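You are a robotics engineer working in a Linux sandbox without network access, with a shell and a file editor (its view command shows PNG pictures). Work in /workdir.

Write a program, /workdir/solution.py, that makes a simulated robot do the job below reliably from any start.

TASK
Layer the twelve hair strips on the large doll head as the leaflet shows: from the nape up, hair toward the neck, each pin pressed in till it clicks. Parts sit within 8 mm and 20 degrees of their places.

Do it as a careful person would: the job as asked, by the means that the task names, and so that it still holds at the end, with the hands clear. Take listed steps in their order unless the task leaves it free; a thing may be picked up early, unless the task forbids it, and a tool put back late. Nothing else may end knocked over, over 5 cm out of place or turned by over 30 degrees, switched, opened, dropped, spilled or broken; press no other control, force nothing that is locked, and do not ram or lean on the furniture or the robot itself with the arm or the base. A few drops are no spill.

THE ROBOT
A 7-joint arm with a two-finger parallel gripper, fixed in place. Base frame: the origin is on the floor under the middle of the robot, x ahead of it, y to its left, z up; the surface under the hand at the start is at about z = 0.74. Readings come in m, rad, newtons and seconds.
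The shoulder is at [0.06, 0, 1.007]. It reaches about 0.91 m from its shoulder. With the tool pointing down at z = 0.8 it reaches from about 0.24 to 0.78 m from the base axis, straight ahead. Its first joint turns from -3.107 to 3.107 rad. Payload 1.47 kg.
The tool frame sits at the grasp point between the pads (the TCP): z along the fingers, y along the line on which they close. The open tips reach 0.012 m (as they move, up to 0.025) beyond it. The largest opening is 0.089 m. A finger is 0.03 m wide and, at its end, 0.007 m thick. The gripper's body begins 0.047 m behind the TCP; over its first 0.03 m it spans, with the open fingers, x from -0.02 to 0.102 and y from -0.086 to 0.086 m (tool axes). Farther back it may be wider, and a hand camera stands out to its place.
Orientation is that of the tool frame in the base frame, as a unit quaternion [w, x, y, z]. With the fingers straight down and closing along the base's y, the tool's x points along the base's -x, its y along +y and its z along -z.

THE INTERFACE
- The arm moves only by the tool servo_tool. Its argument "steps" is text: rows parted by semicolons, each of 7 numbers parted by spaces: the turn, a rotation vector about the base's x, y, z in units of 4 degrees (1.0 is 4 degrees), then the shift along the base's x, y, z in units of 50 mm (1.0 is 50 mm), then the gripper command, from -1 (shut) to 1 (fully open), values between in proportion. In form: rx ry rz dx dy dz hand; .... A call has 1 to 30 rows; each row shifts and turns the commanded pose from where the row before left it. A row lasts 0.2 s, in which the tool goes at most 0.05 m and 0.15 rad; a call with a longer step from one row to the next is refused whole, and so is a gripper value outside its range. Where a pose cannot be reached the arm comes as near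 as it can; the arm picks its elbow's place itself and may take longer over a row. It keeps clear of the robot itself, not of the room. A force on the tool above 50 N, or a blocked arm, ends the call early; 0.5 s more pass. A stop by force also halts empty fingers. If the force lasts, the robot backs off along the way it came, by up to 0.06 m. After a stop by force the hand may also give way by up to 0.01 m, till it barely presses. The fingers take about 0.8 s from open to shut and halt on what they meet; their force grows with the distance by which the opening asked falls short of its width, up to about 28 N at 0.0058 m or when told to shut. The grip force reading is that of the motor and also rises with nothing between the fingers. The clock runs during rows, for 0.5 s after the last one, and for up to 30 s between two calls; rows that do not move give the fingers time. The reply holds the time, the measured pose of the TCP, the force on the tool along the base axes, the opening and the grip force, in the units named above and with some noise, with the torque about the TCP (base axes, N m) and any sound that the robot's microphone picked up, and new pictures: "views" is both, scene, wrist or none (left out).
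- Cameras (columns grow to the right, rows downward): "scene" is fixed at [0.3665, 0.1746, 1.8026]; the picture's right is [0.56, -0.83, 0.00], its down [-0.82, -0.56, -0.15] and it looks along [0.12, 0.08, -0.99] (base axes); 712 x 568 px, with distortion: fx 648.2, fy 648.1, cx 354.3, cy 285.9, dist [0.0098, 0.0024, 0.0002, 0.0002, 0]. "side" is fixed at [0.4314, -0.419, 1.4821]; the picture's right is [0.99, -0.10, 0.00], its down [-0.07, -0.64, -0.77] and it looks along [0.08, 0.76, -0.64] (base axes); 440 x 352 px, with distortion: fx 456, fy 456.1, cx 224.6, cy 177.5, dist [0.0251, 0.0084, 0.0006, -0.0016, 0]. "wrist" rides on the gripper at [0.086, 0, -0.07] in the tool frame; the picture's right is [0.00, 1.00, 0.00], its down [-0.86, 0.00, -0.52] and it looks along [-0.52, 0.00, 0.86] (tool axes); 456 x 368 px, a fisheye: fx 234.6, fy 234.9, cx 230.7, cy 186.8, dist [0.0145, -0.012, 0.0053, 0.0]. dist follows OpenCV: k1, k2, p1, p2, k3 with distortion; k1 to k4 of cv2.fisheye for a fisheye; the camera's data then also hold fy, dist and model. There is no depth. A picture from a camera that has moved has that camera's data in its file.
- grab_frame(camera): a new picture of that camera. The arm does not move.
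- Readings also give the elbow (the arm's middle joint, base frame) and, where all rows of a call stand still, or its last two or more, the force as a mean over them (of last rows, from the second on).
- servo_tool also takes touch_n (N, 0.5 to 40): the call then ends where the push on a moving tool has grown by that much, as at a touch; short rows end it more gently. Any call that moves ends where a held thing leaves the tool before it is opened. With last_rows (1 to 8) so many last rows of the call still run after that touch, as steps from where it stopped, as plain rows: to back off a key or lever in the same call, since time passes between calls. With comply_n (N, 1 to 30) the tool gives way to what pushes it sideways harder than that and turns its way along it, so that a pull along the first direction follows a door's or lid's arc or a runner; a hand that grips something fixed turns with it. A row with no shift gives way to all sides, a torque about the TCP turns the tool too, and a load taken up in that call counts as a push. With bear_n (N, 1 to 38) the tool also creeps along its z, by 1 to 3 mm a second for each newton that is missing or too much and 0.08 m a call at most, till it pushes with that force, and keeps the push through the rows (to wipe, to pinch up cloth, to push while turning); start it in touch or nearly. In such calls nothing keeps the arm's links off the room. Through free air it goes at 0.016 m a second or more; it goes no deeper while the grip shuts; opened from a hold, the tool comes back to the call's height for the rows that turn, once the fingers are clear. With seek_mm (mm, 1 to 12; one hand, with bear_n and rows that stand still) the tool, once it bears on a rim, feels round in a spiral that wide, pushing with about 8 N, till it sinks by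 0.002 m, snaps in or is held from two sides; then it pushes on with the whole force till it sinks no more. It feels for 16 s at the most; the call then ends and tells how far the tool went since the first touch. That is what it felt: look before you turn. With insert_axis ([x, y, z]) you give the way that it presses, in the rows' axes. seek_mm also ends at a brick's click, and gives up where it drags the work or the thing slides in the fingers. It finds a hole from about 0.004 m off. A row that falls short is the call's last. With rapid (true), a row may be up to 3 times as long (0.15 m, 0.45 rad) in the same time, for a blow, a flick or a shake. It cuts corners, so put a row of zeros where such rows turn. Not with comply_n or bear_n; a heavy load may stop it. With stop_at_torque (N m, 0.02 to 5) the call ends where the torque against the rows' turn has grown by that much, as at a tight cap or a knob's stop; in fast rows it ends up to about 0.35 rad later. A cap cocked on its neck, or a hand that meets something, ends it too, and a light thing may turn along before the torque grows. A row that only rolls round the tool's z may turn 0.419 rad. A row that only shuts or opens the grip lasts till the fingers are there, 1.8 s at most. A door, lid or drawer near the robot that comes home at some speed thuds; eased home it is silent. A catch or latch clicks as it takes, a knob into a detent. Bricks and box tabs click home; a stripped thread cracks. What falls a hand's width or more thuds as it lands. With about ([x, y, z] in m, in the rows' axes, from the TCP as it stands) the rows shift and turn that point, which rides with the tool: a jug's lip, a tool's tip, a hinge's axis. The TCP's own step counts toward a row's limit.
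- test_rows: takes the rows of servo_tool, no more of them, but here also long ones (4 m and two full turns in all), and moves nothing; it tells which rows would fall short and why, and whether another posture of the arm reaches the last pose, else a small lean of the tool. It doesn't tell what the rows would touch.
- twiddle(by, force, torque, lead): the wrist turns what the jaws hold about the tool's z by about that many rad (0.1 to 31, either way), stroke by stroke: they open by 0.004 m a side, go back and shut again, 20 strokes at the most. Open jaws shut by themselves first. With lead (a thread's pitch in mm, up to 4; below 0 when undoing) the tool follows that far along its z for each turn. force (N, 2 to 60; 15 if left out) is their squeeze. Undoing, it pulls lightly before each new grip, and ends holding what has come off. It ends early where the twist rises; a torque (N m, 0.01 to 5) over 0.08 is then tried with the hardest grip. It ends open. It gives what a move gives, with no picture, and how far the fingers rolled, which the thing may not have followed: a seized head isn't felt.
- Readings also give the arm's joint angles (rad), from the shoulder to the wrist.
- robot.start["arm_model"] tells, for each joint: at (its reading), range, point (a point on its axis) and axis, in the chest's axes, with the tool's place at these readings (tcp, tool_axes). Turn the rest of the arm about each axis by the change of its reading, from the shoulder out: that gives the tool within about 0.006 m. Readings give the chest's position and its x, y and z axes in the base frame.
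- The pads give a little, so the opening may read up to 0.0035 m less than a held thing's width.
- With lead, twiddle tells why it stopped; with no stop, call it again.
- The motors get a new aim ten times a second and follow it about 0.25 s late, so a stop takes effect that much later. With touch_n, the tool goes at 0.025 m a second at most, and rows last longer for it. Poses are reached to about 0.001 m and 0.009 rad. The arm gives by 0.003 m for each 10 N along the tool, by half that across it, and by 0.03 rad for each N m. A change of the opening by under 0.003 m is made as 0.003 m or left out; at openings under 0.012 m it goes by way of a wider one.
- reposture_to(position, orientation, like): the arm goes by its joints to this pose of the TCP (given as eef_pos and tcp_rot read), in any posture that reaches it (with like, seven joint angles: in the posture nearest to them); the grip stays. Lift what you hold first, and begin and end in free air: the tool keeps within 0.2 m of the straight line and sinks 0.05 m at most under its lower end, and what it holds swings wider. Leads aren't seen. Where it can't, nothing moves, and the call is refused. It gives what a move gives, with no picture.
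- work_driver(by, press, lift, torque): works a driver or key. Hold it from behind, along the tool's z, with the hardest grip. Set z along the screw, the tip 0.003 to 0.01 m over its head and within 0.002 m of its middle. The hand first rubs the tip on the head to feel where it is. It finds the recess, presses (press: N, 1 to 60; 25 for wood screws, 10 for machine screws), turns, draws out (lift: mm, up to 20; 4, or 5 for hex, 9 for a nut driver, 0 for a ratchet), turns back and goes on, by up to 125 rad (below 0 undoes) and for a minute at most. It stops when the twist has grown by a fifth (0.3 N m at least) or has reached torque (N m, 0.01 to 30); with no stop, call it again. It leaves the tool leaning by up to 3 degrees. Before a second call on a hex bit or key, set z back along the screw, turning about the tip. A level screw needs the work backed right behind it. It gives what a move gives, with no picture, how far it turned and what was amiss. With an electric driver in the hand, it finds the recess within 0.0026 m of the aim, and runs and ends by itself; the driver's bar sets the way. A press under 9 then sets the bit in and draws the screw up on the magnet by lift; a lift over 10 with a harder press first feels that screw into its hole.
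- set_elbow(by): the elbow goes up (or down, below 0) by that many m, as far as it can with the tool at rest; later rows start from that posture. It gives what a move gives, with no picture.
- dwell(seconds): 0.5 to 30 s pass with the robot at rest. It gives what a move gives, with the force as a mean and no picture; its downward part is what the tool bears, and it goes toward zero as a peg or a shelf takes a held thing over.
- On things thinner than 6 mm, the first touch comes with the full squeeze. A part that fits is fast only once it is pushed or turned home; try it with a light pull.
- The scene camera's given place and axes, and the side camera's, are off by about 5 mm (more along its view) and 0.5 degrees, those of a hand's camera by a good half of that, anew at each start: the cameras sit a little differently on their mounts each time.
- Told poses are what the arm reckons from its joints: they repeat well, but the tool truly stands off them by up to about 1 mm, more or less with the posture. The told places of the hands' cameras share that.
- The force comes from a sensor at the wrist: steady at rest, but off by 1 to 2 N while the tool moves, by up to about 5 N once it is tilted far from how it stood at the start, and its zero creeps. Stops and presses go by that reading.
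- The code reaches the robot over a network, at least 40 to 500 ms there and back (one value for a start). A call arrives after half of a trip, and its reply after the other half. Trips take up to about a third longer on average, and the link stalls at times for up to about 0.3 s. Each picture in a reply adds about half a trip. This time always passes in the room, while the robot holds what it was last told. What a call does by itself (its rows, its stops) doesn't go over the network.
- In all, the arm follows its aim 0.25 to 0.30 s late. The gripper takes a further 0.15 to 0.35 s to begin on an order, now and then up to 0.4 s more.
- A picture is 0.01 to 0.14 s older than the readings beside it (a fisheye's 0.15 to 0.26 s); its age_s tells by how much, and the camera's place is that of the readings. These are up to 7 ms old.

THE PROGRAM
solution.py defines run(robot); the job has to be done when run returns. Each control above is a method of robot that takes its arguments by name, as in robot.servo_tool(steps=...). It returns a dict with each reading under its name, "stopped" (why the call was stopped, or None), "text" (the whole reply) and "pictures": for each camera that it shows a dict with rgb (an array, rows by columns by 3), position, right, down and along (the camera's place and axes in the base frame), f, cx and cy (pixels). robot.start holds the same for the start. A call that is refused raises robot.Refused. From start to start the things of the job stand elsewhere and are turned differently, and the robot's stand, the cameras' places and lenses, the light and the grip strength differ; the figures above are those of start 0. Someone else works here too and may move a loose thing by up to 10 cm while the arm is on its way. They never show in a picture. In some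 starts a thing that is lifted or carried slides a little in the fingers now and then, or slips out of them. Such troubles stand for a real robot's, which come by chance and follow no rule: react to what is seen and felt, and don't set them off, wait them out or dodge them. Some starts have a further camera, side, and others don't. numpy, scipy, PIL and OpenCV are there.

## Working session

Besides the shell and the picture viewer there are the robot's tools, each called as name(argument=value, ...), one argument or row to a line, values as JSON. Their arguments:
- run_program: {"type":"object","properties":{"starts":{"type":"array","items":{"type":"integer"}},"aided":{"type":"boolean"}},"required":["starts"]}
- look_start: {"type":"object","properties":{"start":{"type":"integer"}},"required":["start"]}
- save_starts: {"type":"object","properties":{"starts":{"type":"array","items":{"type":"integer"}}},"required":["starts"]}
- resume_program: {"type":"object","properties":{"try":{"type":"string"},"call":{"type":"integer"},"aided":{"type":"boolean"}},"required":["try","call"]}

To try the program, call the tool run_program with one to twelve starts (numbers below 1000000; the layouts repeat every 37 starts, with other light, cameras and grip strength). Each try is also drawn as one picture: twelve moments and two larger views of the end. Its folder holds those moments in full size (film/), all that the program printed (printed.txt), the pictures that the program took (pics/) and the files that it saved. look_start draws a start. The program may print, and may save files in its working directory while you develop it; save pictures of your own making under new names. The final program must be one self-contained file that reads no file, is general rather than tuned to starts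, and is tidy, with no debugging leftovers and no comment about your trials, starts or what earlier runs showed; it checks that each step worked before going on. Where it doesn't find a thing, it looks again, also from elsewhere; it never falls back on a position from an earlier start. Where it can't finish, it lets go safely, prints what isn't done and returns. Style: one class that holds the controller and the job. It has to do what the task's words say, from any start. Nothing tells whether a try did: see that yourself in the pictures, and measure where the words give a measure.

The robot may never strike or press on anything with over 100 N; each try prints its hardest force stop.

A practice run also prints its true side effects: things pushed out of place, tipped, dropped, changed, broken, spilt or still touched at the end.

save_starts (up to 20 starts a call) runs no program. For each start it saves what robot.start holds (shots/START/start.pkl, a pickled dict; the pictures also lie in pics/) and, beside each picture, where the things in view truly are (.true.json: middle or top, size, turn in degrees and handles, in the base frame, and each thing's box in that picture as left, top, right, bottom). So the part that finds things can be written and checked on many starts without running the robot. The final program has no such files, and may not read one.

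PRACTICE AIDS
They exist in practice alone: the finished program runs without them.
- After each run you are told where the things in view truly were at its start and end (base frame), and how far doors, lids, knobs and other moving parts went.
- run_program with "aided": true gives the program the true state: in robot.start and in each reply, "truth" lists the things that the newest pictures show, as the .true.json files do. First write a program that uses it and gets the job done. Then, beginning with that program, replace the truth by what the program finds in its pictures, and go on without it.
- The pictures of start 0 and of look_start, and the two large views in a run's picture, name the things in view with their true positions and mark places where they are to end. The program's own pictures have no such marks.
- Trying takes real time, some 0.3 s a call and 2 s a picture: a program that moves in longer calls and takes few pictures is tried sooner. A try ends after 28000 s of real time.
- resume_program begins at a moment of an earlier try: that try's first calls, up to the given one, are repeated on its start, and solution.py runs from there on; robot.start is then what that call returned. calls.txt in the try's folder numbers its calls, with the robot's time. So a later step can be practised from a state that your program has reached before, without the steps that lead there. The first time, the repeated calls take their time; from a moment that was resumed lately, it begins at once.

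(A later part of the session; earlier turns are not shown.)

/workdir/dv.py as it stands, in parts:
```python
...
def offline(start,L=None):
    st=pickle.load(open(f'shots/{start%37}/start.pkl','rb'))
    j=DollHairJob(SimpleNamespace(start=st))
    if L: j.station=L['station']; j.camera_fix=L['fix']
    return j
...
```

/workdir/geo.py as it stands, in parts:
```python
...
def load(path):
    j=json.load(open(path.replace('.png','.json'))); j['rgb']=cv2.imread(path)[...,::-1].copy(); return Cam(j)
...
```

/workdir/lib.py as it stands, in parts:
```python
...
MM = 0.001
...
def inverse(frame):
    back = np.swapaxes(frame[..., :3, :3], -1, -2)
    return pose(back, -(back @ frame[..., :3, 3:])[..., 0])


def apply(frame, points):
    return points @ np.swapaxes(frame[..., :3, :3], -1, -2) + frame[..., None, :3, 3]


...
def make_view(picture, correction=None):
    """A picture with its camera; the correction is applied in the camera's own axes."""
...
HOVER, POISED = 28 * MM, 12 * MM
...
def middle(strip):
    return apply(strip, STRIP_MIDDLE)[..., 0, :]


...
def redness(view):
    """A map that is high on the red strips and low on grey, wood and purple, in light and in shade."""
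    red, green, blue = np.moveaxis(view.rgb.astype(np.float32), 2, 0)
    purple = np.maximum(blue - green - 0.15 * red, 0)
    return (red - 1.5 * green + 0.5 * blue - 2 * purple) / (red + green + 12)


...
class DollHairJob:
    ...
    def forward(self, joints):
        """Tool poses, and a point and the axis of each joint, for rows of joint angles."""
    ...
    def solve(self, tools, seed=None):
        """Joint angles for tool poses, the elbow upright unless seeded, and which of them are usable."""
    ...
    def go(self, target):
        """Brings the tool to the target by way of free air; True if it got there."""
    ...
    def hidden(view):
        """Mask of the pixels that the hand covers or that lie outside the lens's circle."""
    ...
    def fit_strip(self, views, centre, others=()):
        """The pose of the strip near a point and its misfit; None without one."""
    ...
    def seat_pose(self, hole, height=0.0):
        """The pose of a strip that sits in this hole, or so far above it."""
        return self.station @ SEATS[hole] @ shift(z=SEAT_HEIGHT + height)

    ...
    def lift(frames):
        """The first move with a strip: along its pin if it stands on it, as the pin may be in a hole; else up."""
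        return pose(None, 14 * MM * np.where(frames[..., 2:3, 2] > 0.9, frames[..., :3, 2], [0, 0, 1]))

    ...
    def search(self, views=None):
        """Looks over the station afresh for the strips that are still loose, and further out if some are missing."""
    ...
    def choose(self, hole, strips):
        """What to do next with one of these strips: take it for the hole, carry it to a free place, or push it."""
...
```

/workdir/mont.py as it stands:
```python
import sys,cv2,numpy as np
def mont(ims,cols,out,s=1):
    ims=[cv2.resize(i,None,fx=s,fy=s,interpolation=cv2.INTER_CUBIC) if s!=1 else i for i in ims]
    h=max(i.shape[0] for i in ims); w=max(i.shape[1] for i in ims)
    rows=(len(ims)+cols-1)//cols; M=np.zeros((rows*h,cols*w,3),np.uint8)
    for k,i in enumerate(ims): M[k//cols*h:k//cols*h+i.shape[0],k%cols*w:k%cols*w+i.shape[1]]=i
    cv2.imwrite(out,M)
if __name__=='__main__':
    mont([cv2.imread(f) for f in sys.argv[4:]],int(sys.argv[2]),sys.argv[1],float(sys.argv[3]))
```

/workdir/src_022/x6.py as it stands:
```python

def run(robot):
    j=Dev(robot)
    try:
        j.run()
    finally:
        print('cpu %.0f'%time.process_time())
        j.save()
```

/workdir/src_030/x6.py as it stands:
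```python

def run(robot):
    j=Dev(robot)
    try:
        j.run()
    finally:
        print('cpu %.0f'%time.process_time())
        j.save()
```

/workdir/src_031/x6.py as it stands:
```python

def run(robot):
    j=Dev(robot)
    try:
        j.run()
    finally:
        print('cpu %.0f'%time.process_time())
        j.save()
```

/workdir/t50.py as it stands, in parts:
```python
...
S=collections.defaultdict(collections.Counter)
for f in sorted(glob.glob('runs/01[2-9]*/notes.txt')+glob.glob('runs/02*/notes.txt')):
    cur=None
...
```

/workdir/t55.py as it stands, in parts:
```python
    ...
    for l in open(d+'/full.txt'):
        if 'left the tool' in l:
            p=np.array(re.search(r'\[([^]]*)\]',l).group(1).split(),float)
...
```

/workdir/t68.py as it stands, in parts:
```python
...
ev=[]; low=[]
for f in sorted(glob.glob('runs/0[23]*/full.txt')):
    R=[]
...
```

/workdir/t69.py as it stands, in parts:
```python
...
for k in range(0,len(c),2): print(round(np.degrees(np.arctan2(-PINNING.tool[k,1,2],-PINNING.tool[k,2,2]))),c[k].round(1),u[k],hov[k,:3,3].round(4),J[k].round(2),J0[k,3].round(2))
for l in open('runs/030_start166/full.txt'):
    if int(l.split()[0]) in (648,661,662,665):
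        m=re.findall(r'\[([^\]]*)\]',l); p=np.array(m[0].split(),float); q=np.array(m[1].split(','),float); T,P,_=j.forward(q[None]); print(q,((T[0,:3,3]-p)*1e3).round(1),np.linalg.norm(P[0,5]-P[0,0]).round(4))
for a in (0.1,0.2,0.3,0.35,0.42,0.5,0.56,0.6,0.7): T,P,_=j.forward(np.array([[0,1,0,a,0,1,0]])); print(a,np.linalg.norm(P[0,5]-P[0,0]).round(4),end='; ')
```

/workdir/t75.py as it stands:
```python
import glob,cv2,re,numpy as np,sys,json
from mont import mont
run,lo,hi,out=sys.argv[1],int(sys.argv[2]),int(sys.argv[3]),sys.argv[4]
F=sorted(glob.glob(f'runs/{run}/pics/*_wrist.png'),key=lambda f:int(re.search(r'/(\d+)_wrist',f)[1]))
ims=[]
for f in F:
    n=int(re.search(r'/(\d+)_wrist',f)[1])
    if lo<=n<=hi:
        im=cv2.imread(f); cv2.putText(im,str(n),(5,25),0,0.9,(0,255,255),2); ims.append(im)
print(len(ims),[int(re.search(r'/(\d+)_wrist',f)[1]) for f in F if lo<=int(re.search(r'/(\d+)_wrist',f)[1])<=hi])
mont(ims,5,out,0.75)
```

View /workdir/m1.png

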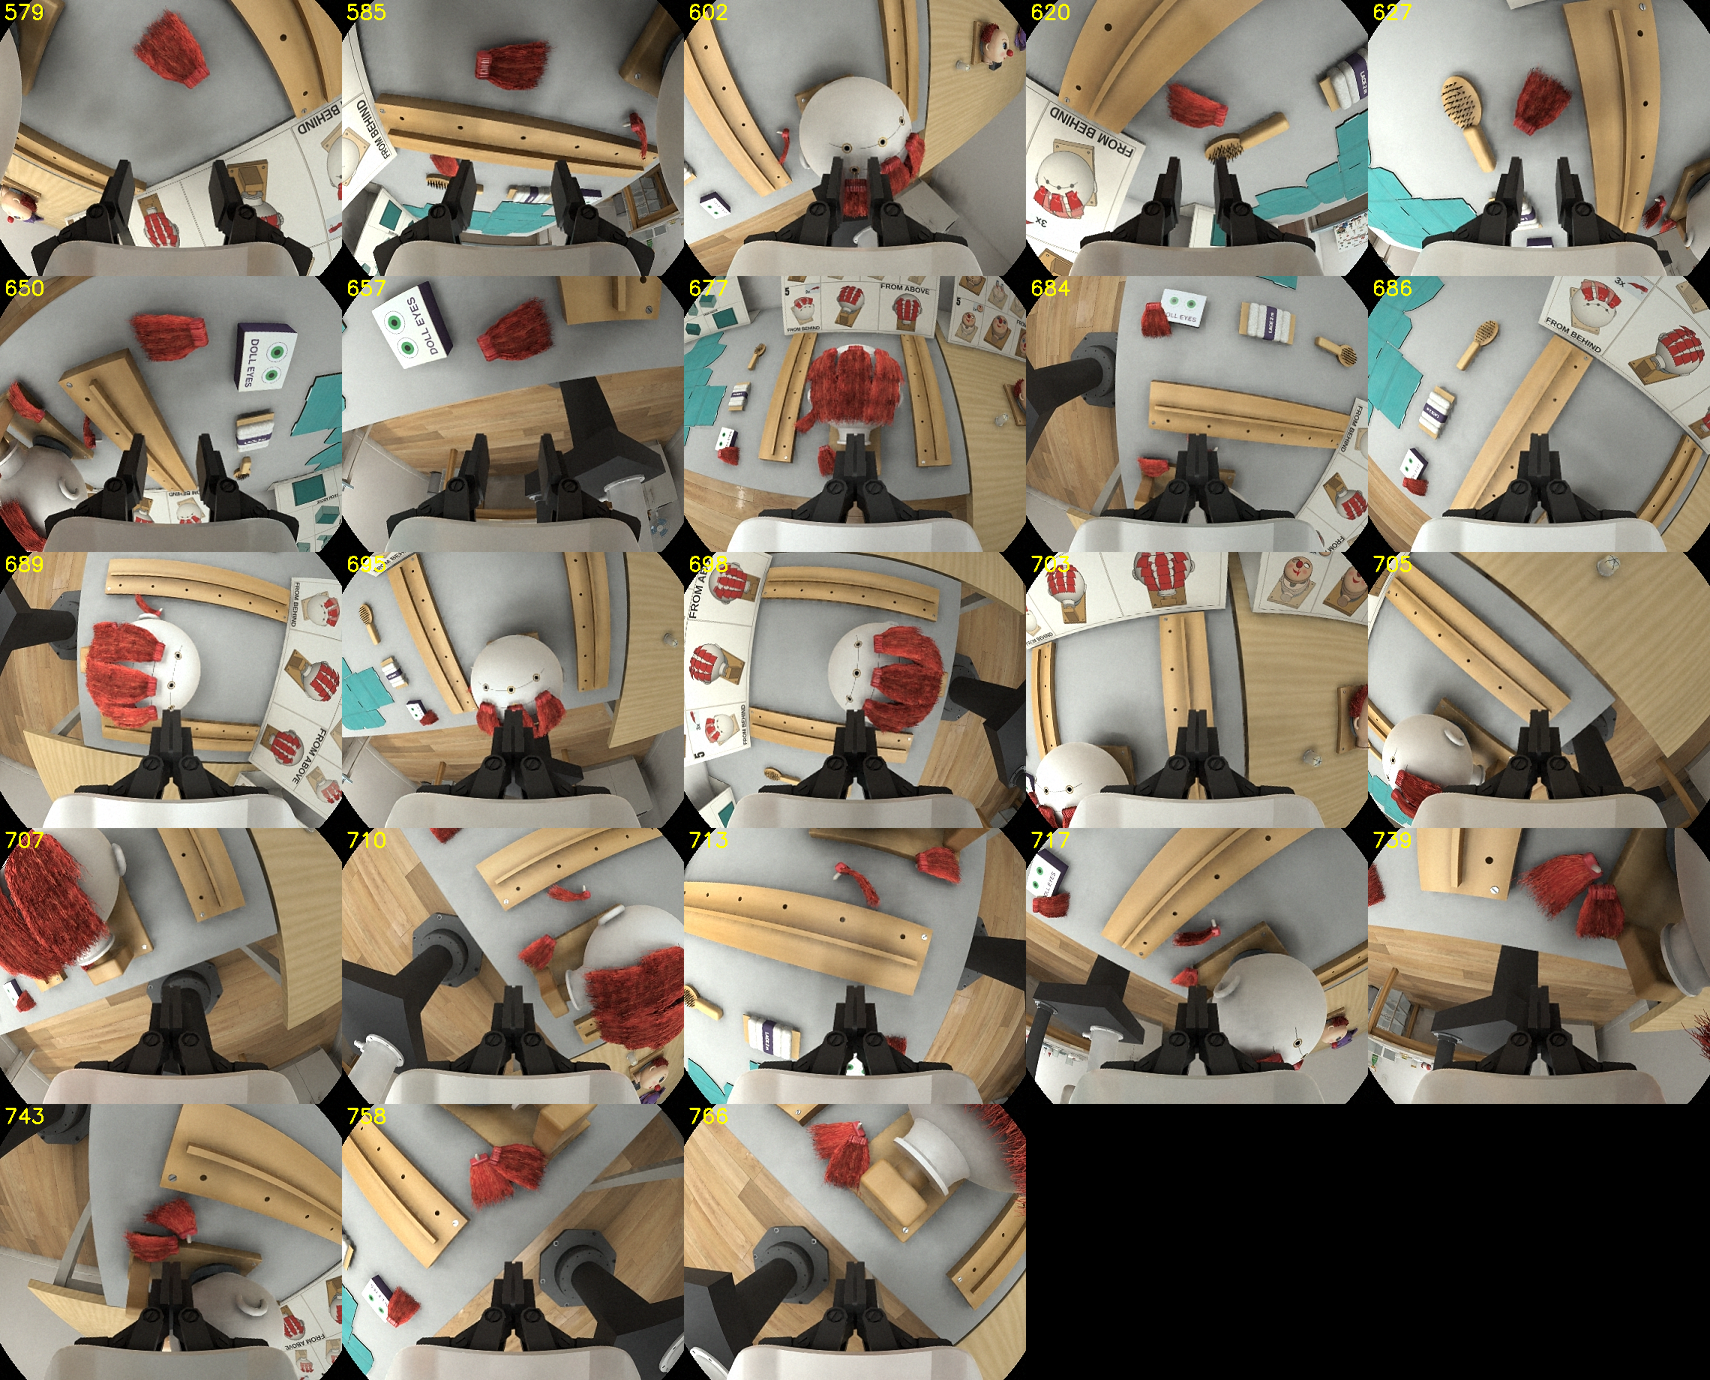

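```bash
cd /workdir; python t75.py 032_start217 767 1080 m1.png
```

```text
46 [771, 799, 804, 825, 829, 831, 834, 839, 844, 848, 850, 852, 854, 860, 862, 866, 870, 872, 881, 885, 910, 916, 937, 942, 944, 950, 953, 958, 962, 965, 967, 971, 977, 979, 981, 985, 987, 991, 994, 998, 1017, 1021, 1044, 1048, 1066, 1074]
```

View /workdir/m1.png

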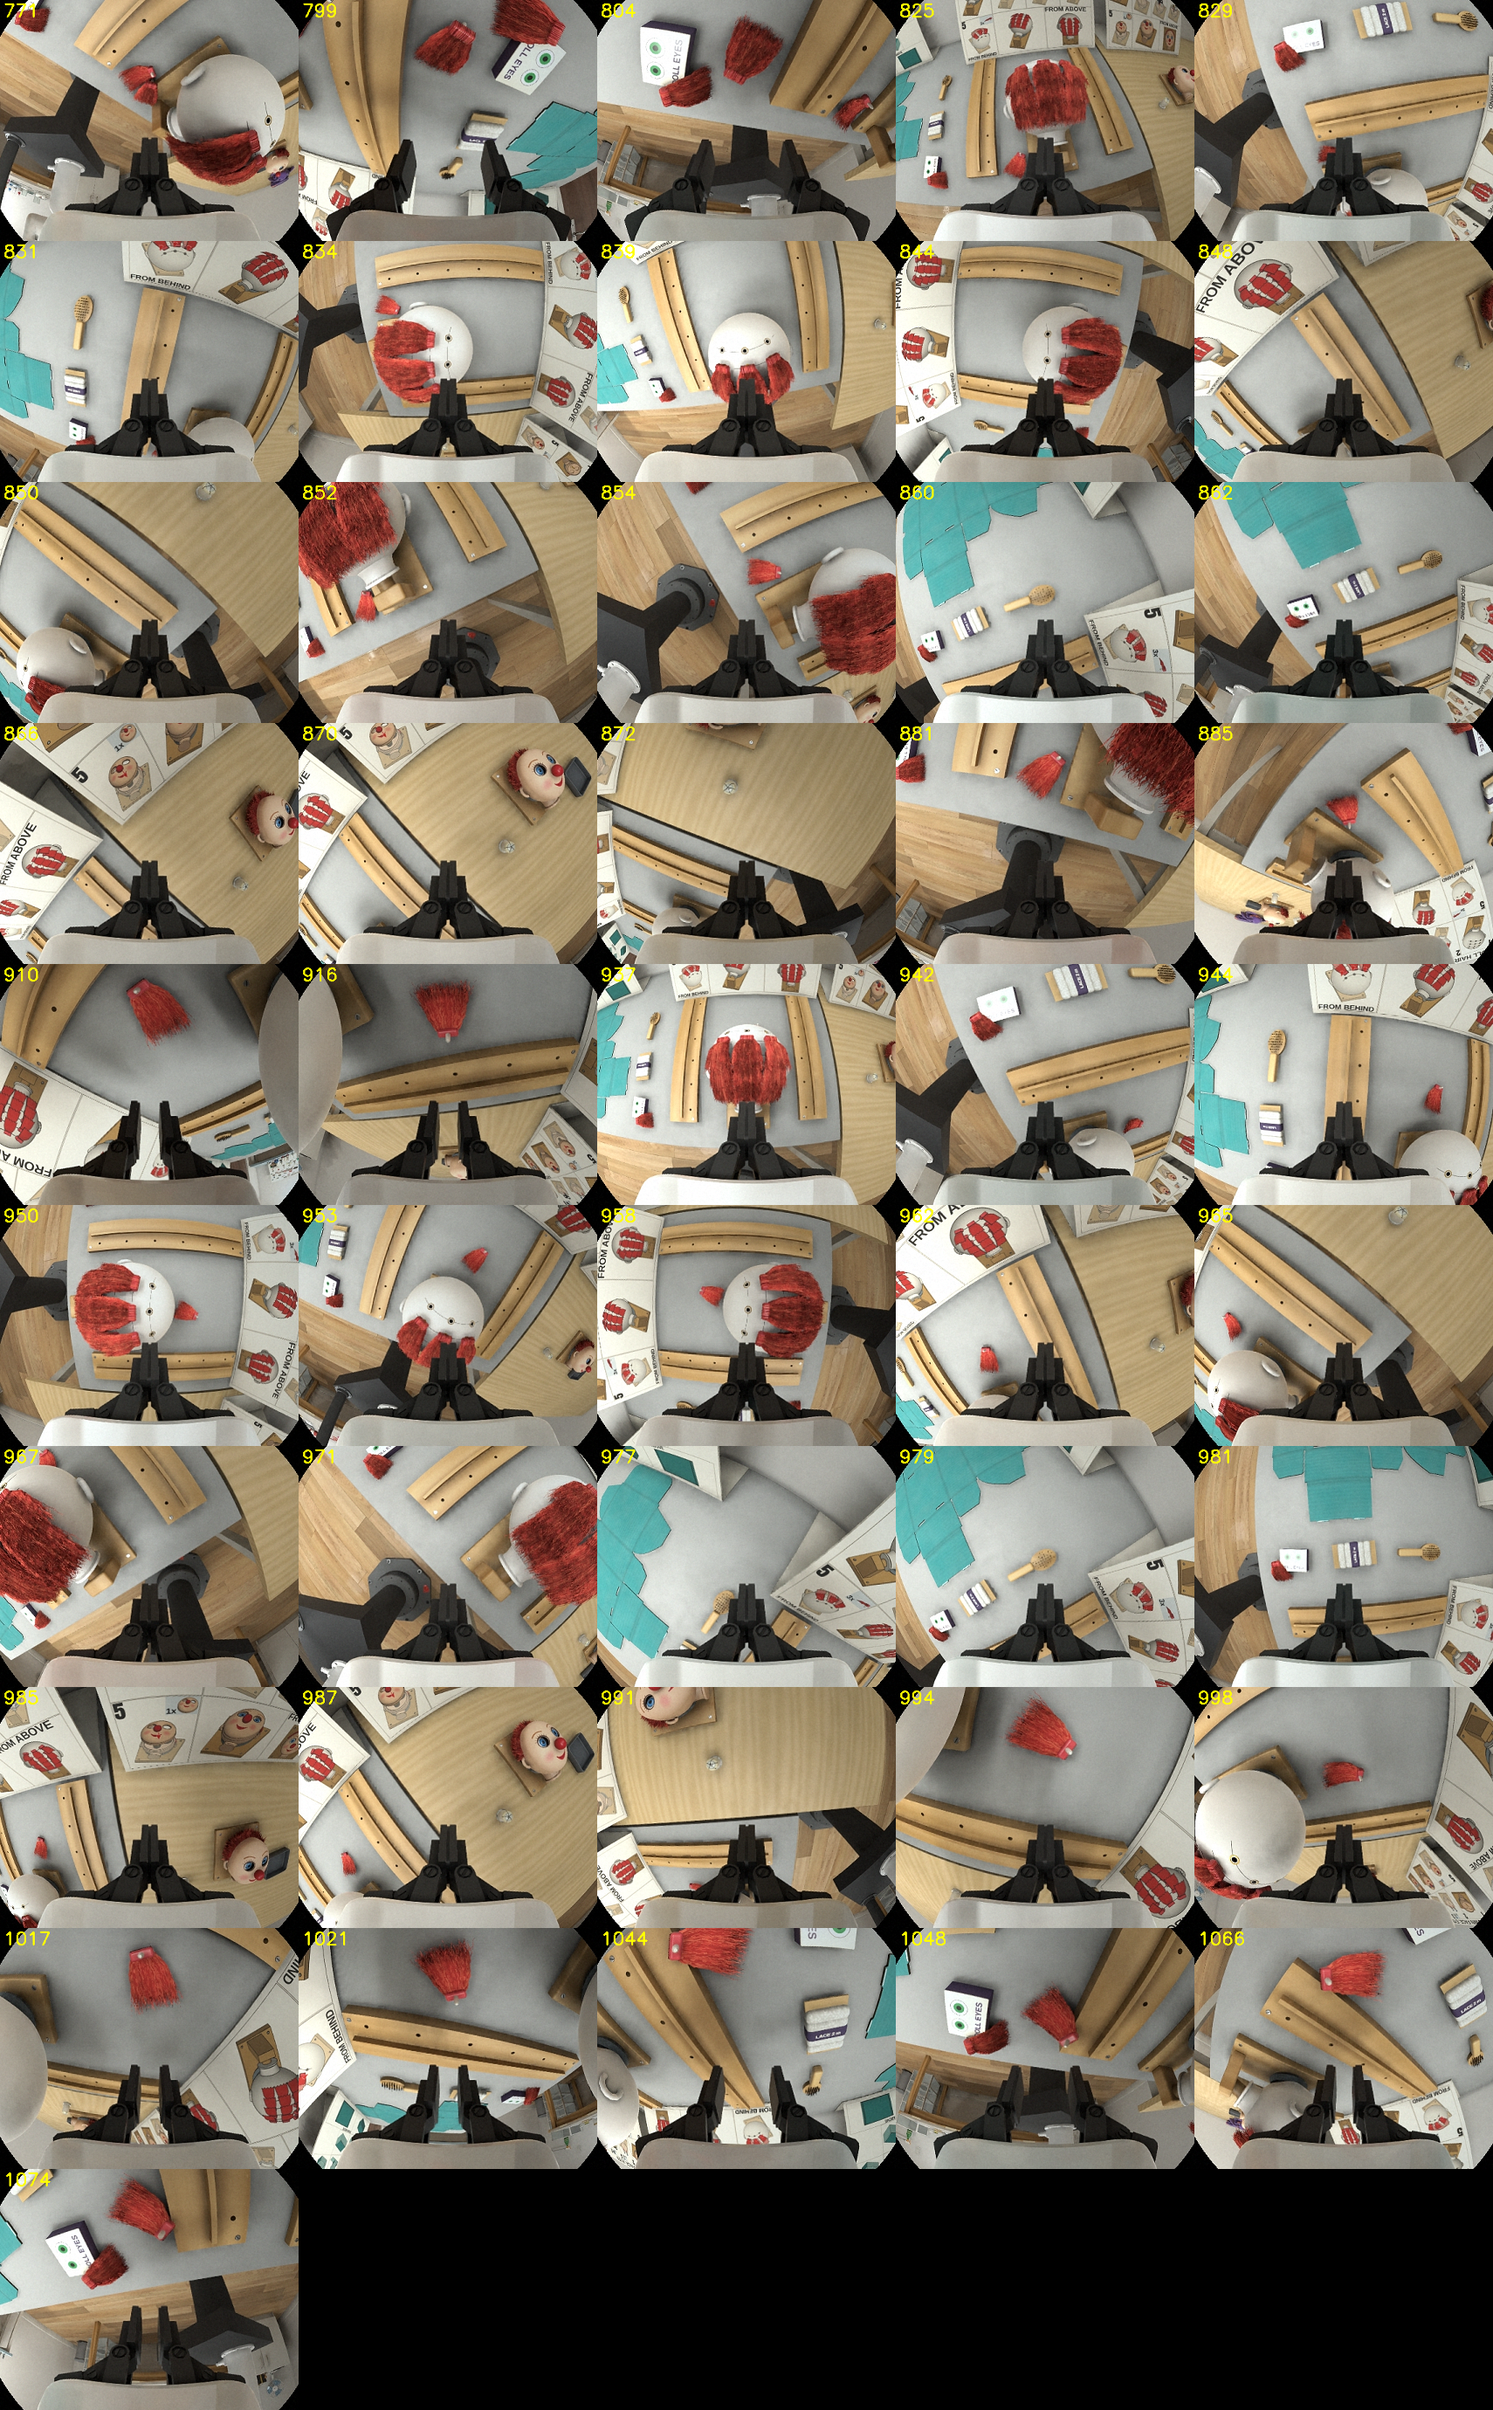

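```bash
cd /workdir; cat > t76.py <<'EOF'
from dv import *
import glob,re
lay=pickle.load(open('lay.pkl','rb'))
res=[]; slips=[]
for d in sorted(glob.glob('runs/0[23]*')):
    try: full=open(d+'/full.txt').read().splitlines(); notes=open(d+'/notes.txt').read().splitlines()
    except: continue
    m=re.search(r'start(\d+)$',d)
    if not m or not any('station' in n for n in notes): continue
    s=int(m[1]); j=offline(s); S=lay[s%37]['station']; R={}
    for l in full:
        g=re.findall(r'\[([^\]]*)\]',l); R[int(l.split()[0])]=(float(l.split()[1]),np.array(g[0].split(),float),np.array(g[1].split(','),float),l)
    c0=None; kind=''
    for n in notes:
        h=re.match(r'(\d+)/(\d+) +(\S+)',n)
        if not h: continue
        c=int(h[2])
        if h[3]=='grip': c0=c; kind=n.split()[2]
        elif c0 and (h[3] in ('put','touch','search','PIN','CARRY','PUSH') or 'left the tool' in n):
            K=[k for k in range(c0,c+1) if k in R]
            if h[3] in('put','touch') or 'left' in n:
                P=[];W=[]
                for a,b in zip(K,K[1:]):
                    J=np.linspace(R[a][2],R[b][2],12); T=j.forward(J)[0][:,:3,3]; T+=np.linspace(R[a][1]-T[0],R[b][1]-T[-1],12)
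                    P.append(apply(inverse(S),T)); W.append(np.full(12,min(R[b][0]-R[a][0],4)/12))
                if P:
                    P=np.vstack(P);W=np.concatenate(W); res.append((d,c0,kind,P,W,'left' in n))
                    if 'left' in n: slips.append((d[5:],c-c0,round(R[K[-1]][0]-R[c0][0],1),kind,(P[0]*1e3).round(),(P[-1]*1e3).round(),n[n.index('in row') if 'in row' in n else 0:][:12]))
            c0=None
print(len(res),'carries',len(slips),'slips')
for lim in (-157,-140,-120,-100):
    print(lim,'carries beyond: %.3f'%np.mean([(P[:,0]<lim*MM).any() for *_,P,W,_ in res]),'time %.3f'%(sum(W[P[:,0]<lim*MM].sum() for *_,P,W,_ in res)/sum(W.sum() for *_,P,W,_ in res)))
for s in slips: print(*s)
pickle.dump(res,open('carries.pkl','wb'))
EOF
OMP_NUM_THREADS=1 python t76.py
```

```text
648 carries 16 slips
-157 carries beyond: 0.043 time 0.006
-140 carries beyond: 0.074 time 0.015
-120 carries beyond: 0.136 time 0.035
-100 carries beyond: 0.194 time 0.060
021_start124 3 5.3 pinning [151. -28.  39.] [152. -30. 197.] 765/407    S
021_start130 2 3.8 pinning [120. -83.  39.] [120. -78.  52.] in row 1: th
021_start130 1 1.5 pin [203.  47.  39.] [204.  47.  53.] in row 5: th
021_start130 1 1.9 pin [-86. 214.  38.] [-86. 213.  51.] in row 5: th
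021_start130 3 10.7 pin [-89. 219.  38.] [126.  86.  87.] in row 21: t
021_start141 3 5.0 pinning [  37. -226.   29.] [  48. -146.  206.] 335/198    S
021_start145 3 4.3 pinning [160.  70.  37.] [122.  34. 152.] 143/85    ST
021_start145 2 5.9 hair [ 30. -90.  32.] [  66. -118.  220.] 1251/737    
030_start166 2 5.0 hair [29. 89. 33.] [-56. 199.  86.] 1266/735    
030_start171 7 11.0 length [173. 109.  53.] [162.  50.  74.] in row 1: th
030_start172 1 2.1 pinning [121. -82.  39.] [122. -78.  52.] in row 5: th
030_start172 3 8.0 pin [-86. 214.  39.] [ 47. 130. 109.] in row 14: t
030_start173 3 4.4 pinning [-118.  223.   39.] [-29.  91. 186.] 366/204    S
030_start175 3 5.7 pinning [ -36. -207.   36.] [ -52. -154.  135.] 115/50    ST
031_start166 4 6.7 length [-136.  141.   25.] [-87. 212.  62.] in row 3: th
031_start166 7 10.6 length [-93.  95.  31.] [-88. 220.  40.] in row 1: th
```

```bash
cd /workdir; cat > t77.py <<'EOF'
from dv import *
res=pickle.load(open('carries.pkl','rb'))
n=0
for d,c0,kind,P,W,sl in res:
    k=P[:,0].argmin()
    if P[k,0]<-0.14:
        print(d[5:],c0,kind,(P[0]*1e3).round(),'min',(P[k]*1e3).round(),'seg %d/%d'%(k//12,len(P)//12),'end',(P[-1]*1e3).round(),'t %.1f'%W[P[:,0]<-0.14].sum())
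EOF
OMP_NUM_THREADS=1 python t77.py
```

```text
021_start113 45 pinning [-148. -207.   38.] min [-148. -207.   38.] seg 0/10 end [-33. -45. 166.] t 3.5
021_start113 115 pinning [-149.   80.   37.] min [-163.   78.  131.] seg 2/8 end [-29.  41. 165.] t 5.0
021_start116 242 pinning [-127.   94.   37.] min [-155.  106.   86.] seg 1/8 end [  1.  41. 170.] t 1.5
021_start120 77 pinning [-152.  118.   39.] min [-176.  125.   79.] seg 1/10 end [-31. -43. 164.] t 4.1
021_start123 140 pinning [-121.   76.   36.] min [-164.  102.   99.] seg 1/7 end [  2. -43. 174.] t 1.2
021_start123 178 pinning [-123.  -61.   37.] min [-209. -101.   80.] seg 1/6 end [ -1.  -0. 181.] t 2.4
021_start123 431 length [-127.  -76.   35.] min [-152.  -89.   78.] seg 1/11 end [171.   3.  33.] t 2.3
021_start124 51 pinning [-111.  -80.   39.] min [-140.  -84.   80.] seg 1/5 end [-30. -42. 165.] t 0.3
021_start124 470 pinning [-135.   69.   39.] min [-165.   89.   87.] seg 1/7 end [ 28.  41. 168.] t 1.5
021_start129 49 pinning [-157.   59.   35.] min [-196.   72.   92.] seg 1/7 end [-29. -43. 165.] t 5.7
021_start129 83 pinning [-149. -132.   39.] min [-149. -132.   39.] seg 0/10 end [-35.  -1. 175.] t 3.3
021_start129 412 length [-124.  -61.   35.] min [-163.  -79.   91.] seg 1/10 end [133. -38.  30.] t 2.0
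021_start131 429 end [-111.   70.   33.] min [-141.   95.   89.] seg 1/9 end [183.   9.  34.] t 0.4
021_start141 501 end [-156.  -27.   29.] min [-195.  -12.   86.] seg 1/10 end [157.  81.  37.] t 6.6
021_start142 40 pinning [-160.   32.   36.] min [-208.   40.  100.] seg 1/6 end [-31. -43. 164.] t 5.2
021_start142 399 hair [-116.   88.   31.] min [-156.   76.   77.] seg 1/10 end [132. -53.  37.] t 1.4
021_start145 268 hair [-139.   66.   31.] min [-187.   41.   79.] seg 1/9 end [180.  12.  36.] t 3.9
021_start145 668 length [-136.   -7.   32.] min [-179.   -9.   89.] seg 1/11 end [170. -28.  36.] t 4.0
023_start159 47 pinning [-149. -138.   36.] min [-149. -139.   50.] seg 0/5 end [-30. -46. 167.] t 3.9
023_start159 82 end [-145.   60.   34.] min [-171.   94.   91.] seg 1/7 end [139. -12.  35.] t 4.8
030_start165 47 pinning [-142. -114.   38.] min [-147. -114.   92.] seg 2/8 end [-32. -48. 168.] t 5.0
030_start165 444 hair [-129.  114.   33.] min [-159.  120.   74.] seg 1/8 end [165.  49.  37.] t 2.5
030_start166 42 pinning [-157.   60.   36.] min [-196.   73.   92.] seg 1/9 end [-29. -44. 167.] t 4.9
030_start166 76 pinning [-149. -132.   38.] min [-149. -137.   81.] seg 1/7 end [-34.  -0. 174.] t 3.3
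030_start166 400 length [-123.  -62.   34.] min [-163.  -79.   91.] seg 1/9 end [147. -37.  31.] t 1.9
030_start168 415 end [-112.   70.   34.] min [-143.   96.   89.] seg 1/10 end [140.  64.  33.] t 0.4
030_start169 87 pinning [-157. -118.   37.] min [-166. -105.  167.] seg 3/10 end [-30.  -0. 174.] t 8.9
030_start169 236 hair [-130.  131.   33.] min [-161.  133.   74.] seg 1/10 end [119.  61.  34.] t 2.1
030_start171 228 pinning [-115.  -87.   38.] min [-144. -113.   92.] seg 1/8 end [  3.  43. 173.] t 0.4
030_start172 130 pinning [-143.   75.   39.] min [-176.   58.   87.] seg 1/6 end [-34.  44. 168.] t 5.4
030_start172 167 pinning [-138.  168.   38.] min [-161.  151.   80.] seg 1/10 end [ -3. -46. 175.] t 1.7
030_start173 85 pinning [-145. -160.   37.] min [-145. -160.   37.] seg 0/5 end [-30.  -0. 174.] t 3.2
030_start173 393 end [-130.   47.   35.] min [-172.   56.   91.] seg 1/13 end [146. -11.  35.] t 7.1
030_start174 138 pinning [-139.  151.   38.] min [-141.  147.   82.] seg 1/11 end [ -2. -41. 171.] t 1.9
030_start175 713 length [-114.   86.   34.] min [-152.  104.   90.] seg 1/9 end [137. -45.  32.] t 1.2
030_start176 202 pinning [-96. -66.  40.] min [-149.  -89.  161.] seg 2/8 end [-12.   1. 186.] t 3.7
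031_start166 49 pinning [-156.   58.   36.] min [-196.   72.   91.] seg 1/8 end [-30. -44. 168.] t 6.7
031_start166 81 pinning [-147. -131.   38.] min [-147. -131.   38.] seg 0/7 end [-37.   0. 178.] t 3.1
031_start166 361 pin [-70. 194.  39.] min [-146.  224.   86.] seg 2/9 end [-132.  222.   38.] t 1.0
031_start166 472 length [-123.  -62.   34.] min [-162.  -79.   91.] seg 1/9 end [147. -38.  31.] t 1.8
031_start179 65 pinning [-160.   33.   37.] min [-208.   41.  101.] seg 1/6 end [-33. -45. 169.] t 5.8
031_start179 356 hair [-116.   90.   31.] min [-156.   77.   78.] seg 1/12 end [137. -36.  37.] t 1.2
031_start196 40 pinning [-150. -136.   36.] min [-151. -136.   90.] seg 1/7 end [-32. -46. 168.] t 3.7
031_start196 76 pinning [-145.   61.   37.] min [-171.   94.   93.] seg 1/7 end [-33.  -1. 176.] t 3.9
031_start197 144 pinning [-121.   76.   35.] min [-163.  101.   99.] seg 1/8 end [  1. -42. 170.] t 1.2
031_start197 183 pinning [-124.  -61.   37.] min [-211. -101.   80.] seg 1/8 end [ -2.  -1. 185.] t 2.3
031_start206 83 pinning [-157. -118.   37.] min [-165. -104.  168.] seg 2/6 end [-31.  -0. 174.] t 6.0
031_start206 252 hair [-130.  132.   34.] min [-162.  134.   75.] seg 1/9 end [120.  67.  38.] t 1.9
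```

```bash
cd /workdir; cat > kin.py <<'EOF'
from dv import *
class Kin(DollHairJob):
    "kinematic stand-in that records the path"
    def report(s,*a): pass
    def put(s,tool,joints): s.tool=s.aim=tool; s.joints=joints; s.path=[]; s.stopped=None
    def send(s,poses,**o):
        for p in poses[1:]:
            J,u=s.solve(p[None],s.joints); s.joints=J[0]; s.path.append((p[:3,3],0.2,'m'))
        s.path.append((poses[-1][:3,3],0.8,'m')); s.tool=s.aim=poses[-1]
    def swing(s,joints,target=None):
        T=s.forward(np.linspace(s.joints,joints,21))[0]; t=1+0.8*np.abs(joints-s.joints).max()
        s.path+=[(p[:3,3],t/21,'s') for p in T]; s.path.append((T[-1][:3,3],0.8,'s'))
        s.joints=joints; s.tool=s.aim=T[-1] if target is None else target; return True
def kin(start):
    st=pickle.load(open(f'shots/{start%37}/start.pkl','rb')); return Kin(SimpleNamespace(start=st))
EOF
cat > t78.py <<'EOF'
from kin import *
import json
lay=pickle.load(open('lay.pkl','rb')); j=kin(217); j.station=lay[32]['station']; j.seated=list(range(9))
for ns in ((650,657),(799,804)):
    V=[]
    for n in ns:
        P=json.load(open(f'runs/032_start217/pics/{n}_wrist.json')); P['rgb']=cv2.imread(f'runs/032_start217/pics/{n}_wrist.png')[...,::-1]
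        v=make_view(P); v.opening=0.04; v.red=redness(v); v.hidden=j.hidden(v); V.append(v)
    f,m=j.fit_strip(V,apply(j.station,np.array([[-105,205,10]])*MM)[0]); print((middle(inverse(j.station)@f)*1e3).round(),m)
    st=SimpleNamespace(frame=f,failures=0,pushes=0,measured=True); j.loose=[st]; j.held=None; j.opening=j.width=0.028
    p=j.choose(9,[st]); print(p.grasp.name,p.cost); j.loose=[]
    T=j.lift(f)@p.start; j.put(T,j.solve(T[None])[0][0]); j.held=inverse(p.grasp.tool); j.opening=0; j.width=0.018; print(j.joints.round(2))
    over=j.seat_pose(9,0.06)@inverse(j.held); overs=np.array([j.seat_pose(9,h)@inverse(j.held) for h in (0.06,0.04,0.022,POISED)]); over=overs[j.solve(overs)[1]][0]
    print(j.go(over),j.joints.round(2))
    for q,t,k in j.path[::2]: print(k,(apply(inverse(j.station),q[None])[0]*1e3).round().astype(int).tolist(),end=' ')
    print()
EOF
OMP_NUM_THREADS=1 python t78.py
```

```text
[-106.  209.    4.] 82.90534907358298
pinning 1.225198903244927
[ 0.89  0.45  0.1   2.07  0.89  0.85 -2.13]
True [ 0.45  1.13  0.08  0.48  0.46  1.85 -0.47]
m [-103, 219, 73] m [-103, 219, 93] s [-96, 216, 99] s [-80, 210, 113] s [-66, 203, 126] s [-52, 194, 140] s [-40, 184, 153] s [-28, 174, 167] s [-17, 162, 180] s [-8, 150, 194] s [1, 136, 207] s [9, 122, 220] s [12, 115, 227] s [15, 108, 228] s [20, 92, 229] s [24, 77, 230] s [27, 60, 231] s [30, 44, 231] s [32, 26, 232] s [32, 9, 232] s [32, -9, 232] s [31, -27, 231] s [29, -45, 231] s [28, -54, 230] m [70, -58, 188] m [70, -58, 188] Traceback (most recent call last):
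  File "/workdir/t78.py", line 9, in <module>
    f,m=j.fit_strip(V,apply(j.station,np.array([[-105,205,10]])*MM)[0]); print((middle(inverse(j.station)@f)*1e3).round(),m)
                                                                                       ~~~~~~~~~~~~~~~~~~^~
ValueError: matmul: Input operand 1 does not have enough dimensions (has 0, gufunc core with signature (n?,k),(k,m?)->(n?,m?) requires 1)
```

```bash
cd /workdir; ./mk.sh src/dev.py src/x6.py; cmp solution.py sol_031.py
```

```text
(no output)
```

run_program(
  starts=[217,254],
)

```text
start 217: the program ran to its end; ended at 2050 s after 1156 calls; force stops 0; side effects: none; picture: runs/033_start217/film.png
truly, at the start (base frame, m): pinned hair strip middle [0.389, 0.444, 0.751], turned -92.0 degrees; pinned hair strip middle [0.624, 0.487, 0.744], turned 32.0 degrees; pinned hair strip middle [0.434, 0.66, 0.744], turned 84.0 degrees; pinned hair strip middle [0.362, 0.566, 0.744], turned 120.0 degrees; pinned hair strip middle [0.538, 0.546, 0.744], turned -10.0 degrees; pinned hair strip middle [0.284, 0.417, 0.748], turned -128.0 degrees; pinned hair strip middle [0.436, 0.256, 0.744], turned 120.0 degrees; pinned hair strip middle [0.372, 0.36, 0.752], turned -24.0 degrees; pinned hair strip middle [0.609, 0.289, 0.755], turned -95.0 degrees; pinned hair strip middle [0.573, 0.228, 0.751], turned -132.0 degrees; pinned hair strip middle [0.555, 0.361, 0.744], turned 173.0 degrees; pinned hair strip middle [0.539, 0.459, 0.744], turned -68.0 degrees
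truly, at the end (base frame, m): pinned hair strip middle [0.477, 0.403, 0.895], turned -45.0 degrees; pinned hair strip middle [0.453, 0.433, 0.882], turned -57.0 degrees; pinned hair strip middle [0.439, 0.414, 0.886], turned -55.0 degrees; pinned hair strip middle [0.414, 0.384, 0.869], turned -59.0 degrees; pinned hair strip middle [0.434, 0.36, 0.876], turned -45.0 degrees; pinned hair strip middle [0.425, 0.398, 0.881], turned -56.0 degrees; pinned hair strip middle [0.471, 0.352, 0.881], turned -35.0 degrees; pinned hair strip middle [0.506, 0.379, 0.882], turned -31.0 degrees; pinned hair strip middle [0.461, 0.388, 0.895], turned -45.0 degrees; pinned hair strip middle [0.457, 0.341, 0.869], turned -31.0 degrees; pinned hair strip middle [0.488, 0.366, 0.886], turned -36.0 degrees; pinned hair strip middle [0.447, 0.373, 0.889], turned -45.0 degrees; doll eye box middle [0.223, 0.534, 0.748], turned 39.0 degrees; lace card middle [0.299, 0.613, 0.748], turned 48.0 degrees; leaflet middle [0.705, 0.632, 0.873], turned -45.0 degrees
truly, parts that move: teal mailer right inner wall turns from 90 (shut) to 0 (open) degrees: 0 at the start, 0 to 0 on the way, 0 at the end; teal mailer right wall top turns from 90 (shut) to 0 (open) degrees: 0 at the start, 0 to 0 on the way, 0 at the end
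All twelve strips are pinned.
cpu 248

start 254: the program ran to its end; ended at 1494 s after 913 calls; force stops 0; side effects: none; picture: runs/033_start254/film.png
truly, at the start (base frame, m): pinned hair strip middle [0.389, 0.444, 0.751], turned -92.0 degrees; pinned hair strip middle [0.624, 0.487, 0.744], turned 32.0 degrees; pinned hair strip middle [0.434, 0.66, 0.744], turned 84.0 degrees; pinned hair strip middle [0.362, 0.566, 0.744], turned 120.0 degrees; pinned hair strip middle [0.538, 0.546, 0.744], turned -10.0 degrees; pinned hair strip middle [0.284, 0.417, 0.748], turned -128.0 degrees; pinned hair strip middle [0.436, 0.256, 0.744], turned 120.0 degrees; pinned hair strip middle [0.372, 0.36, 0.752], turned -24.0 degrees; pinned hair strip middle [0.609, 0.289, 0.755], turned -95.0 degrees; pinned hair strip middle [0.573, 0.228, 0.751], turned -132.0 degrees; pinned hair strip middle [0.555, 0.361, 0.744], turned 173.0 degrees; pinned hair strip middle [0.539, 0.459, 0.744], turned -68.0 degrees
truly, at the end (base frame, m): pinned hair strip middle [0.453, 0.433, 0.882], turned -58.0 degrees; pinned hair strip middle [0.488, 0.365, 0.886], turned -35.0 degrees; pinned hair strip middle [0.506, 0.379, 0.882], turned -32.0 degrees; pinned hair strip middle [0.414, 0.384, 0.869], turned -59.0 degrees; pinned hair strip middle [0.434, 0.361, 0.876], turned -46.0 degrees; pinned hair strip middle [0.426, 0.397, 0.881], turned -55.0 degrees; pinned hair strip middle [0.471, 0.352, 0.881], turned -36.0 degrees; pinned hair strip middle [0.477, 0.403, 0.895], turned -45.0 degrees; pinned hair strip middle [0.439, 0.414, 0.886], turned -55.0 degrees; pinned hair strip middle [0.457, 0.34, 0.869], turned -31.0 degrees; pinned hair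 strip middle [0.461, 0.388, 0.895], turned -45.0 degrees; pinned hair strip middle [0.447, 0.373, 0.889], turned -45.0 degrees; doll eye box middle [0.223, 0.534, 0.748], turned 39.0 degrees; lace card middle [0.299, 0.613, 0.748], turned 48.0 degrees; leaflet middle [0.705, 0.632, 0.873], turned -45.0 degrees; doll hairbrush middle [0.39, 0.701, 0.748], turned 43.0 degrees
truly, parts that move: teal mailer right inner wall turns from 90 (shut) to 0 (open) degrees: 0 at the start, 0 to 0 on the way, 0 at the end; teal mailer right wall top turns from 90 (shut) to 0 (open) degrees: 0 at the start, 0 to 0 on the way, 0 at the end; teal mailer right front ear turns from 90 (shut) to 0 (open) degrees: -0 at the start, -0 to -0 on the way, -0 at the end
All twelve strips are pinned.
cpu 214
```

```bash
cd /workdir; awk -F/ '$1>850' runs/033_start217/notes.txt | grep -v "touch\|inspect" | cut -c1-190 | head -90; echo; grep -c search runs/033_start254/notes.txt
```

```text
865/476 PUSH at [38, -85, 4] hair 39 tilt 17 fails 0 hand -28,-12 cost -3.2 z1 [80.0, -0.0]
884/485 push down -1.8mm
890/487 pushed [55.7mm 55.8mm -0.2mm] [-1.3 -0.2 0.4]
914/499 CARRY at [101, -86, 4] hair 69 tilt 18 fails 0 hand -27,0 cost 2.5 hair skew 0
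929/507 grip hair 26.6mm 26.5mm
936/511 put <595.0 436.0 744.3 y-135 t17> -0.4mm pitch -28 fall 0 <595.3 436.0 743.8 y-135 t18>
957/525 PIN 6 at [120, -58, 4] hair 90 tilt 18 fails 0 hand 18,-0 cost 0.0 lean -0
973/533 grip pinning 18.0mm 17.9mm
988/543 in hand 1.0 0.0
996/548 press -1.6mm [1.0 -4.4 3.2] snap
1015/560 CARRY at [25, -174, 14] hair 148 tilt 42 fails 0 hand 1,-18 cost 2.9 length skew 0
1029/566 grip length 46.0mm 46.4mm
1045/577 put <510.8 521.7 748.4 y-45 t14> 0.7mm pitch -27 fall 1 <510.4 521.4 743.8 y-45 t18>
1065/590 PIN 7 at [120, 64, 4] hair -176 tilt 18 fails 0 hand 18,1 cost 0.0 lean -0
1081/600 grip pinning 18.0mm 17.9mm
1090/606 in hand 1.0 0.0
1104/615 press -0.5mm [2.1 1.6 15.7] snap
1127/630 CARRY at [163, 212, 4] hair -51 tilt 18 fails 0 hand 50,1 cost 2.4 end skew 0
1143/638 grip end 18.8mm 17.9mm
1154/645 put <509.0 521.8 745.1 y75 t16> -0.3mm pitch 52 fall 0 <509.7 521.2 743.8 y75 t18>
1179/660 PIN 8 at [119, 61, 4] hair -60 tilt 18 fails 0 hand 18,1 cost 0.5 lean -0
1199/670 grip pinning 18.0mm 17.9mm
1217/679 in hand 1.0 0.0
1231/688 press -0.5mm [-0.8 70.9mm 15.1] snap
1260/706 PUSH at [-21, 91, 10] hair 152 tilt 72 fails 0 hand -28,0 cost -2.7 z1 [-115.0, 0.0]
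1280/714 push down -1.2mm
1287/716 pushed [-81.0mm -81.3mm 0.1mm] [-1.0 0.9 1.0]
1315/733   nearby <328.5 358.1 751.1 y101 t172> 12.7 <369.3 352.5 750.4 y-17 t8> 21.0
1315/733 CARRY at [-124, 73, 11] hair 146 tilt 172 fails 0 hand 0,1 cost 13.0 hair skew 0
1337/740 grip hair 28.0mm 27.7mm
1354/750 put <605.5 446.7 751.6 y45 t172> -0.0mm pitch 0 fall 1 <605.4 447.1 751.5 y45 t172>
1372/761 CARRY at [134, -57, 11] hair 89 tilt 173 fails 0 hand -40,1 cost 7.2 pin skew 0
1382/767 grip pin 4.0mm 3.9mm
1397/776 put <306.6 515.8 777.9 y52 t68> -0.0mm pitch 79 fall 16 <297.7 521.3 743.8 y45 t18>
1422/791 PUSH at [-51, 200, 12] hair 89 tilt 175 fails 0 hand 14,-14 cost -1.5 z1 [-58.0, 16.0]
1444/799 push down -1.8mm
1448/801 pushed [-20.9mm -11.1mm 0.8mm] [-1.7 -0.3 2.2]
1465/814 CARRY at [-57, 202, 12] hair 97 tilt 165 fails 0 hand -37,13 cost 5.6 pin skew 0
1478/820    STOP stopped in row 1: the held thing left the tool; the commanded pose is now the measured one [-1.4 0.4 -0.1] 0.0mm
1478/820 grip pin 4.0mm 0.0mm
1504/839 CARRY at [-99, 41, 10] hair -153 tilt 9 fails 0 hand -31,-0 cost 3.0 length skew 0
1517/845 grip length 46.0mm 46.8mm
1532/853 put <361.8 585.9 749.4 y-44 t11> 0.4mm pitch -17 fall 2 <361.9 585.0 743.8 y-45 t18>
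1555/869 PIN 9 at [60, 213, 4] hair -179 tilt 18 fails 0 hand 39,-1 cost 3.9 lean 21
1573/878 grip pinning 18.0mm 17.9mm
1592/886    STOP stopped in row 3: it sank and bears again, or is held from two sides; the commanded pose is now the measured one [3.2 3.0 4.4] 17.9mm
1600/892 press -1.1mm [-51.0mm -1.1 15.2] snap
1621/907 CARRY at [-55, 209, 12] hair 42 tilt 171 fails 1 hand -41,-7 cost 7.3 pin skew 0
1637/916 grip pin 4.0mm 3.9mm
1658/927 put <264.8 480.9 767.9 y121 t70> -0.6mm pitch 73 fall 4 <255.3 478.2 743.8 y135 t18>
1685/942 PIN 10 at [-91, 216, 4] hair -7 tilt 17 fails 0 hand 31,-3 cost 0.5 lean 14
1699/949 grip pinning 18.0mm 17.9mm
1714/959 in hand 1.0 0.0
1723/961    STOP stopped in row 3: it sank and bears again, or is held from two sides; the commanded pose is now the measured one [1.9 3.7 6.1] 17.9mm
1732/968 press -1.2mm [67.5mm 1.3 15.5] snap
1758/984 CARRY at [201, 75, 11] hair -111 tilt 172 fails 0 hand -22,-6 cost 12.9 pin skew 0
1780/994 grip pin 4.0mm 3.9mm
1794/1001 put <308.4 530.8 753.2 y-45 t168> -0.4mm pitch -17 fall 0 <308.8 531.8 751.5 y-45 t172>
1812/1011 CARRY at [-17, 207, 11] hair -7 tilt 172 fails 0 hand -42,6 cost 6.6 pin skew 0
1829/1021 grip pin 4.0mm 3.9mm
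1842/1025    swing True [1.13, 1.28, -0.25, 0.85, -1.08, 1.18, 2.16] [1.335, 1.377, -0.764, 0.89, -0.539, 1.005, 2.018]
1847/1028 put <623.3 476.4 763.6 y44 t76> -0.2mm pitch 67 fall 0 <616.1 479.2 743.8 y15 t18>
1868/1041 CARRY at [178, -42, 11] hair -152 tilt 75 fails 0 hand 0,-9 cost 5.1 length skew 14
1883/1049 grip length 47.0mm 48.4mm
1902/1059 put <254.8 478.8 754.1 y-45 t11> 0.2mm pitch 65 fall 6 <255.9 478.9 743.8 y-45 t18>
1935/1078 CARRY at [-90, 212, 4] hair -169 tilt 17 fails 0 hand 10,-2 cost 0.4 end skew 0
1949/1084 grip end 18.0mm 17.9mm
1966/1095 put <574.2 477.7 748.3 y-135 t9> 0.3mm pitch 1 fall 1 <574.1 478.4 743.8 y-135 t18>
1977/1104 PIN 11 at [134, -19, 4] hair 91 tilt 18 fails 0 hand 39,-1 cost 1.8 lean 21
1989/1110 grip pinning 18.0mm 17.9mm
2014/1125 press -0.5mm [1.9 -3.6 14.4] snap
2043/1147 review [9, 18, 9, 18, 36, 18, 18, 36, 18, 9, 36, 9] [0, 0, 0, 0, 0, 0, 0, 0, 0, 0, 0, 0]

1
```

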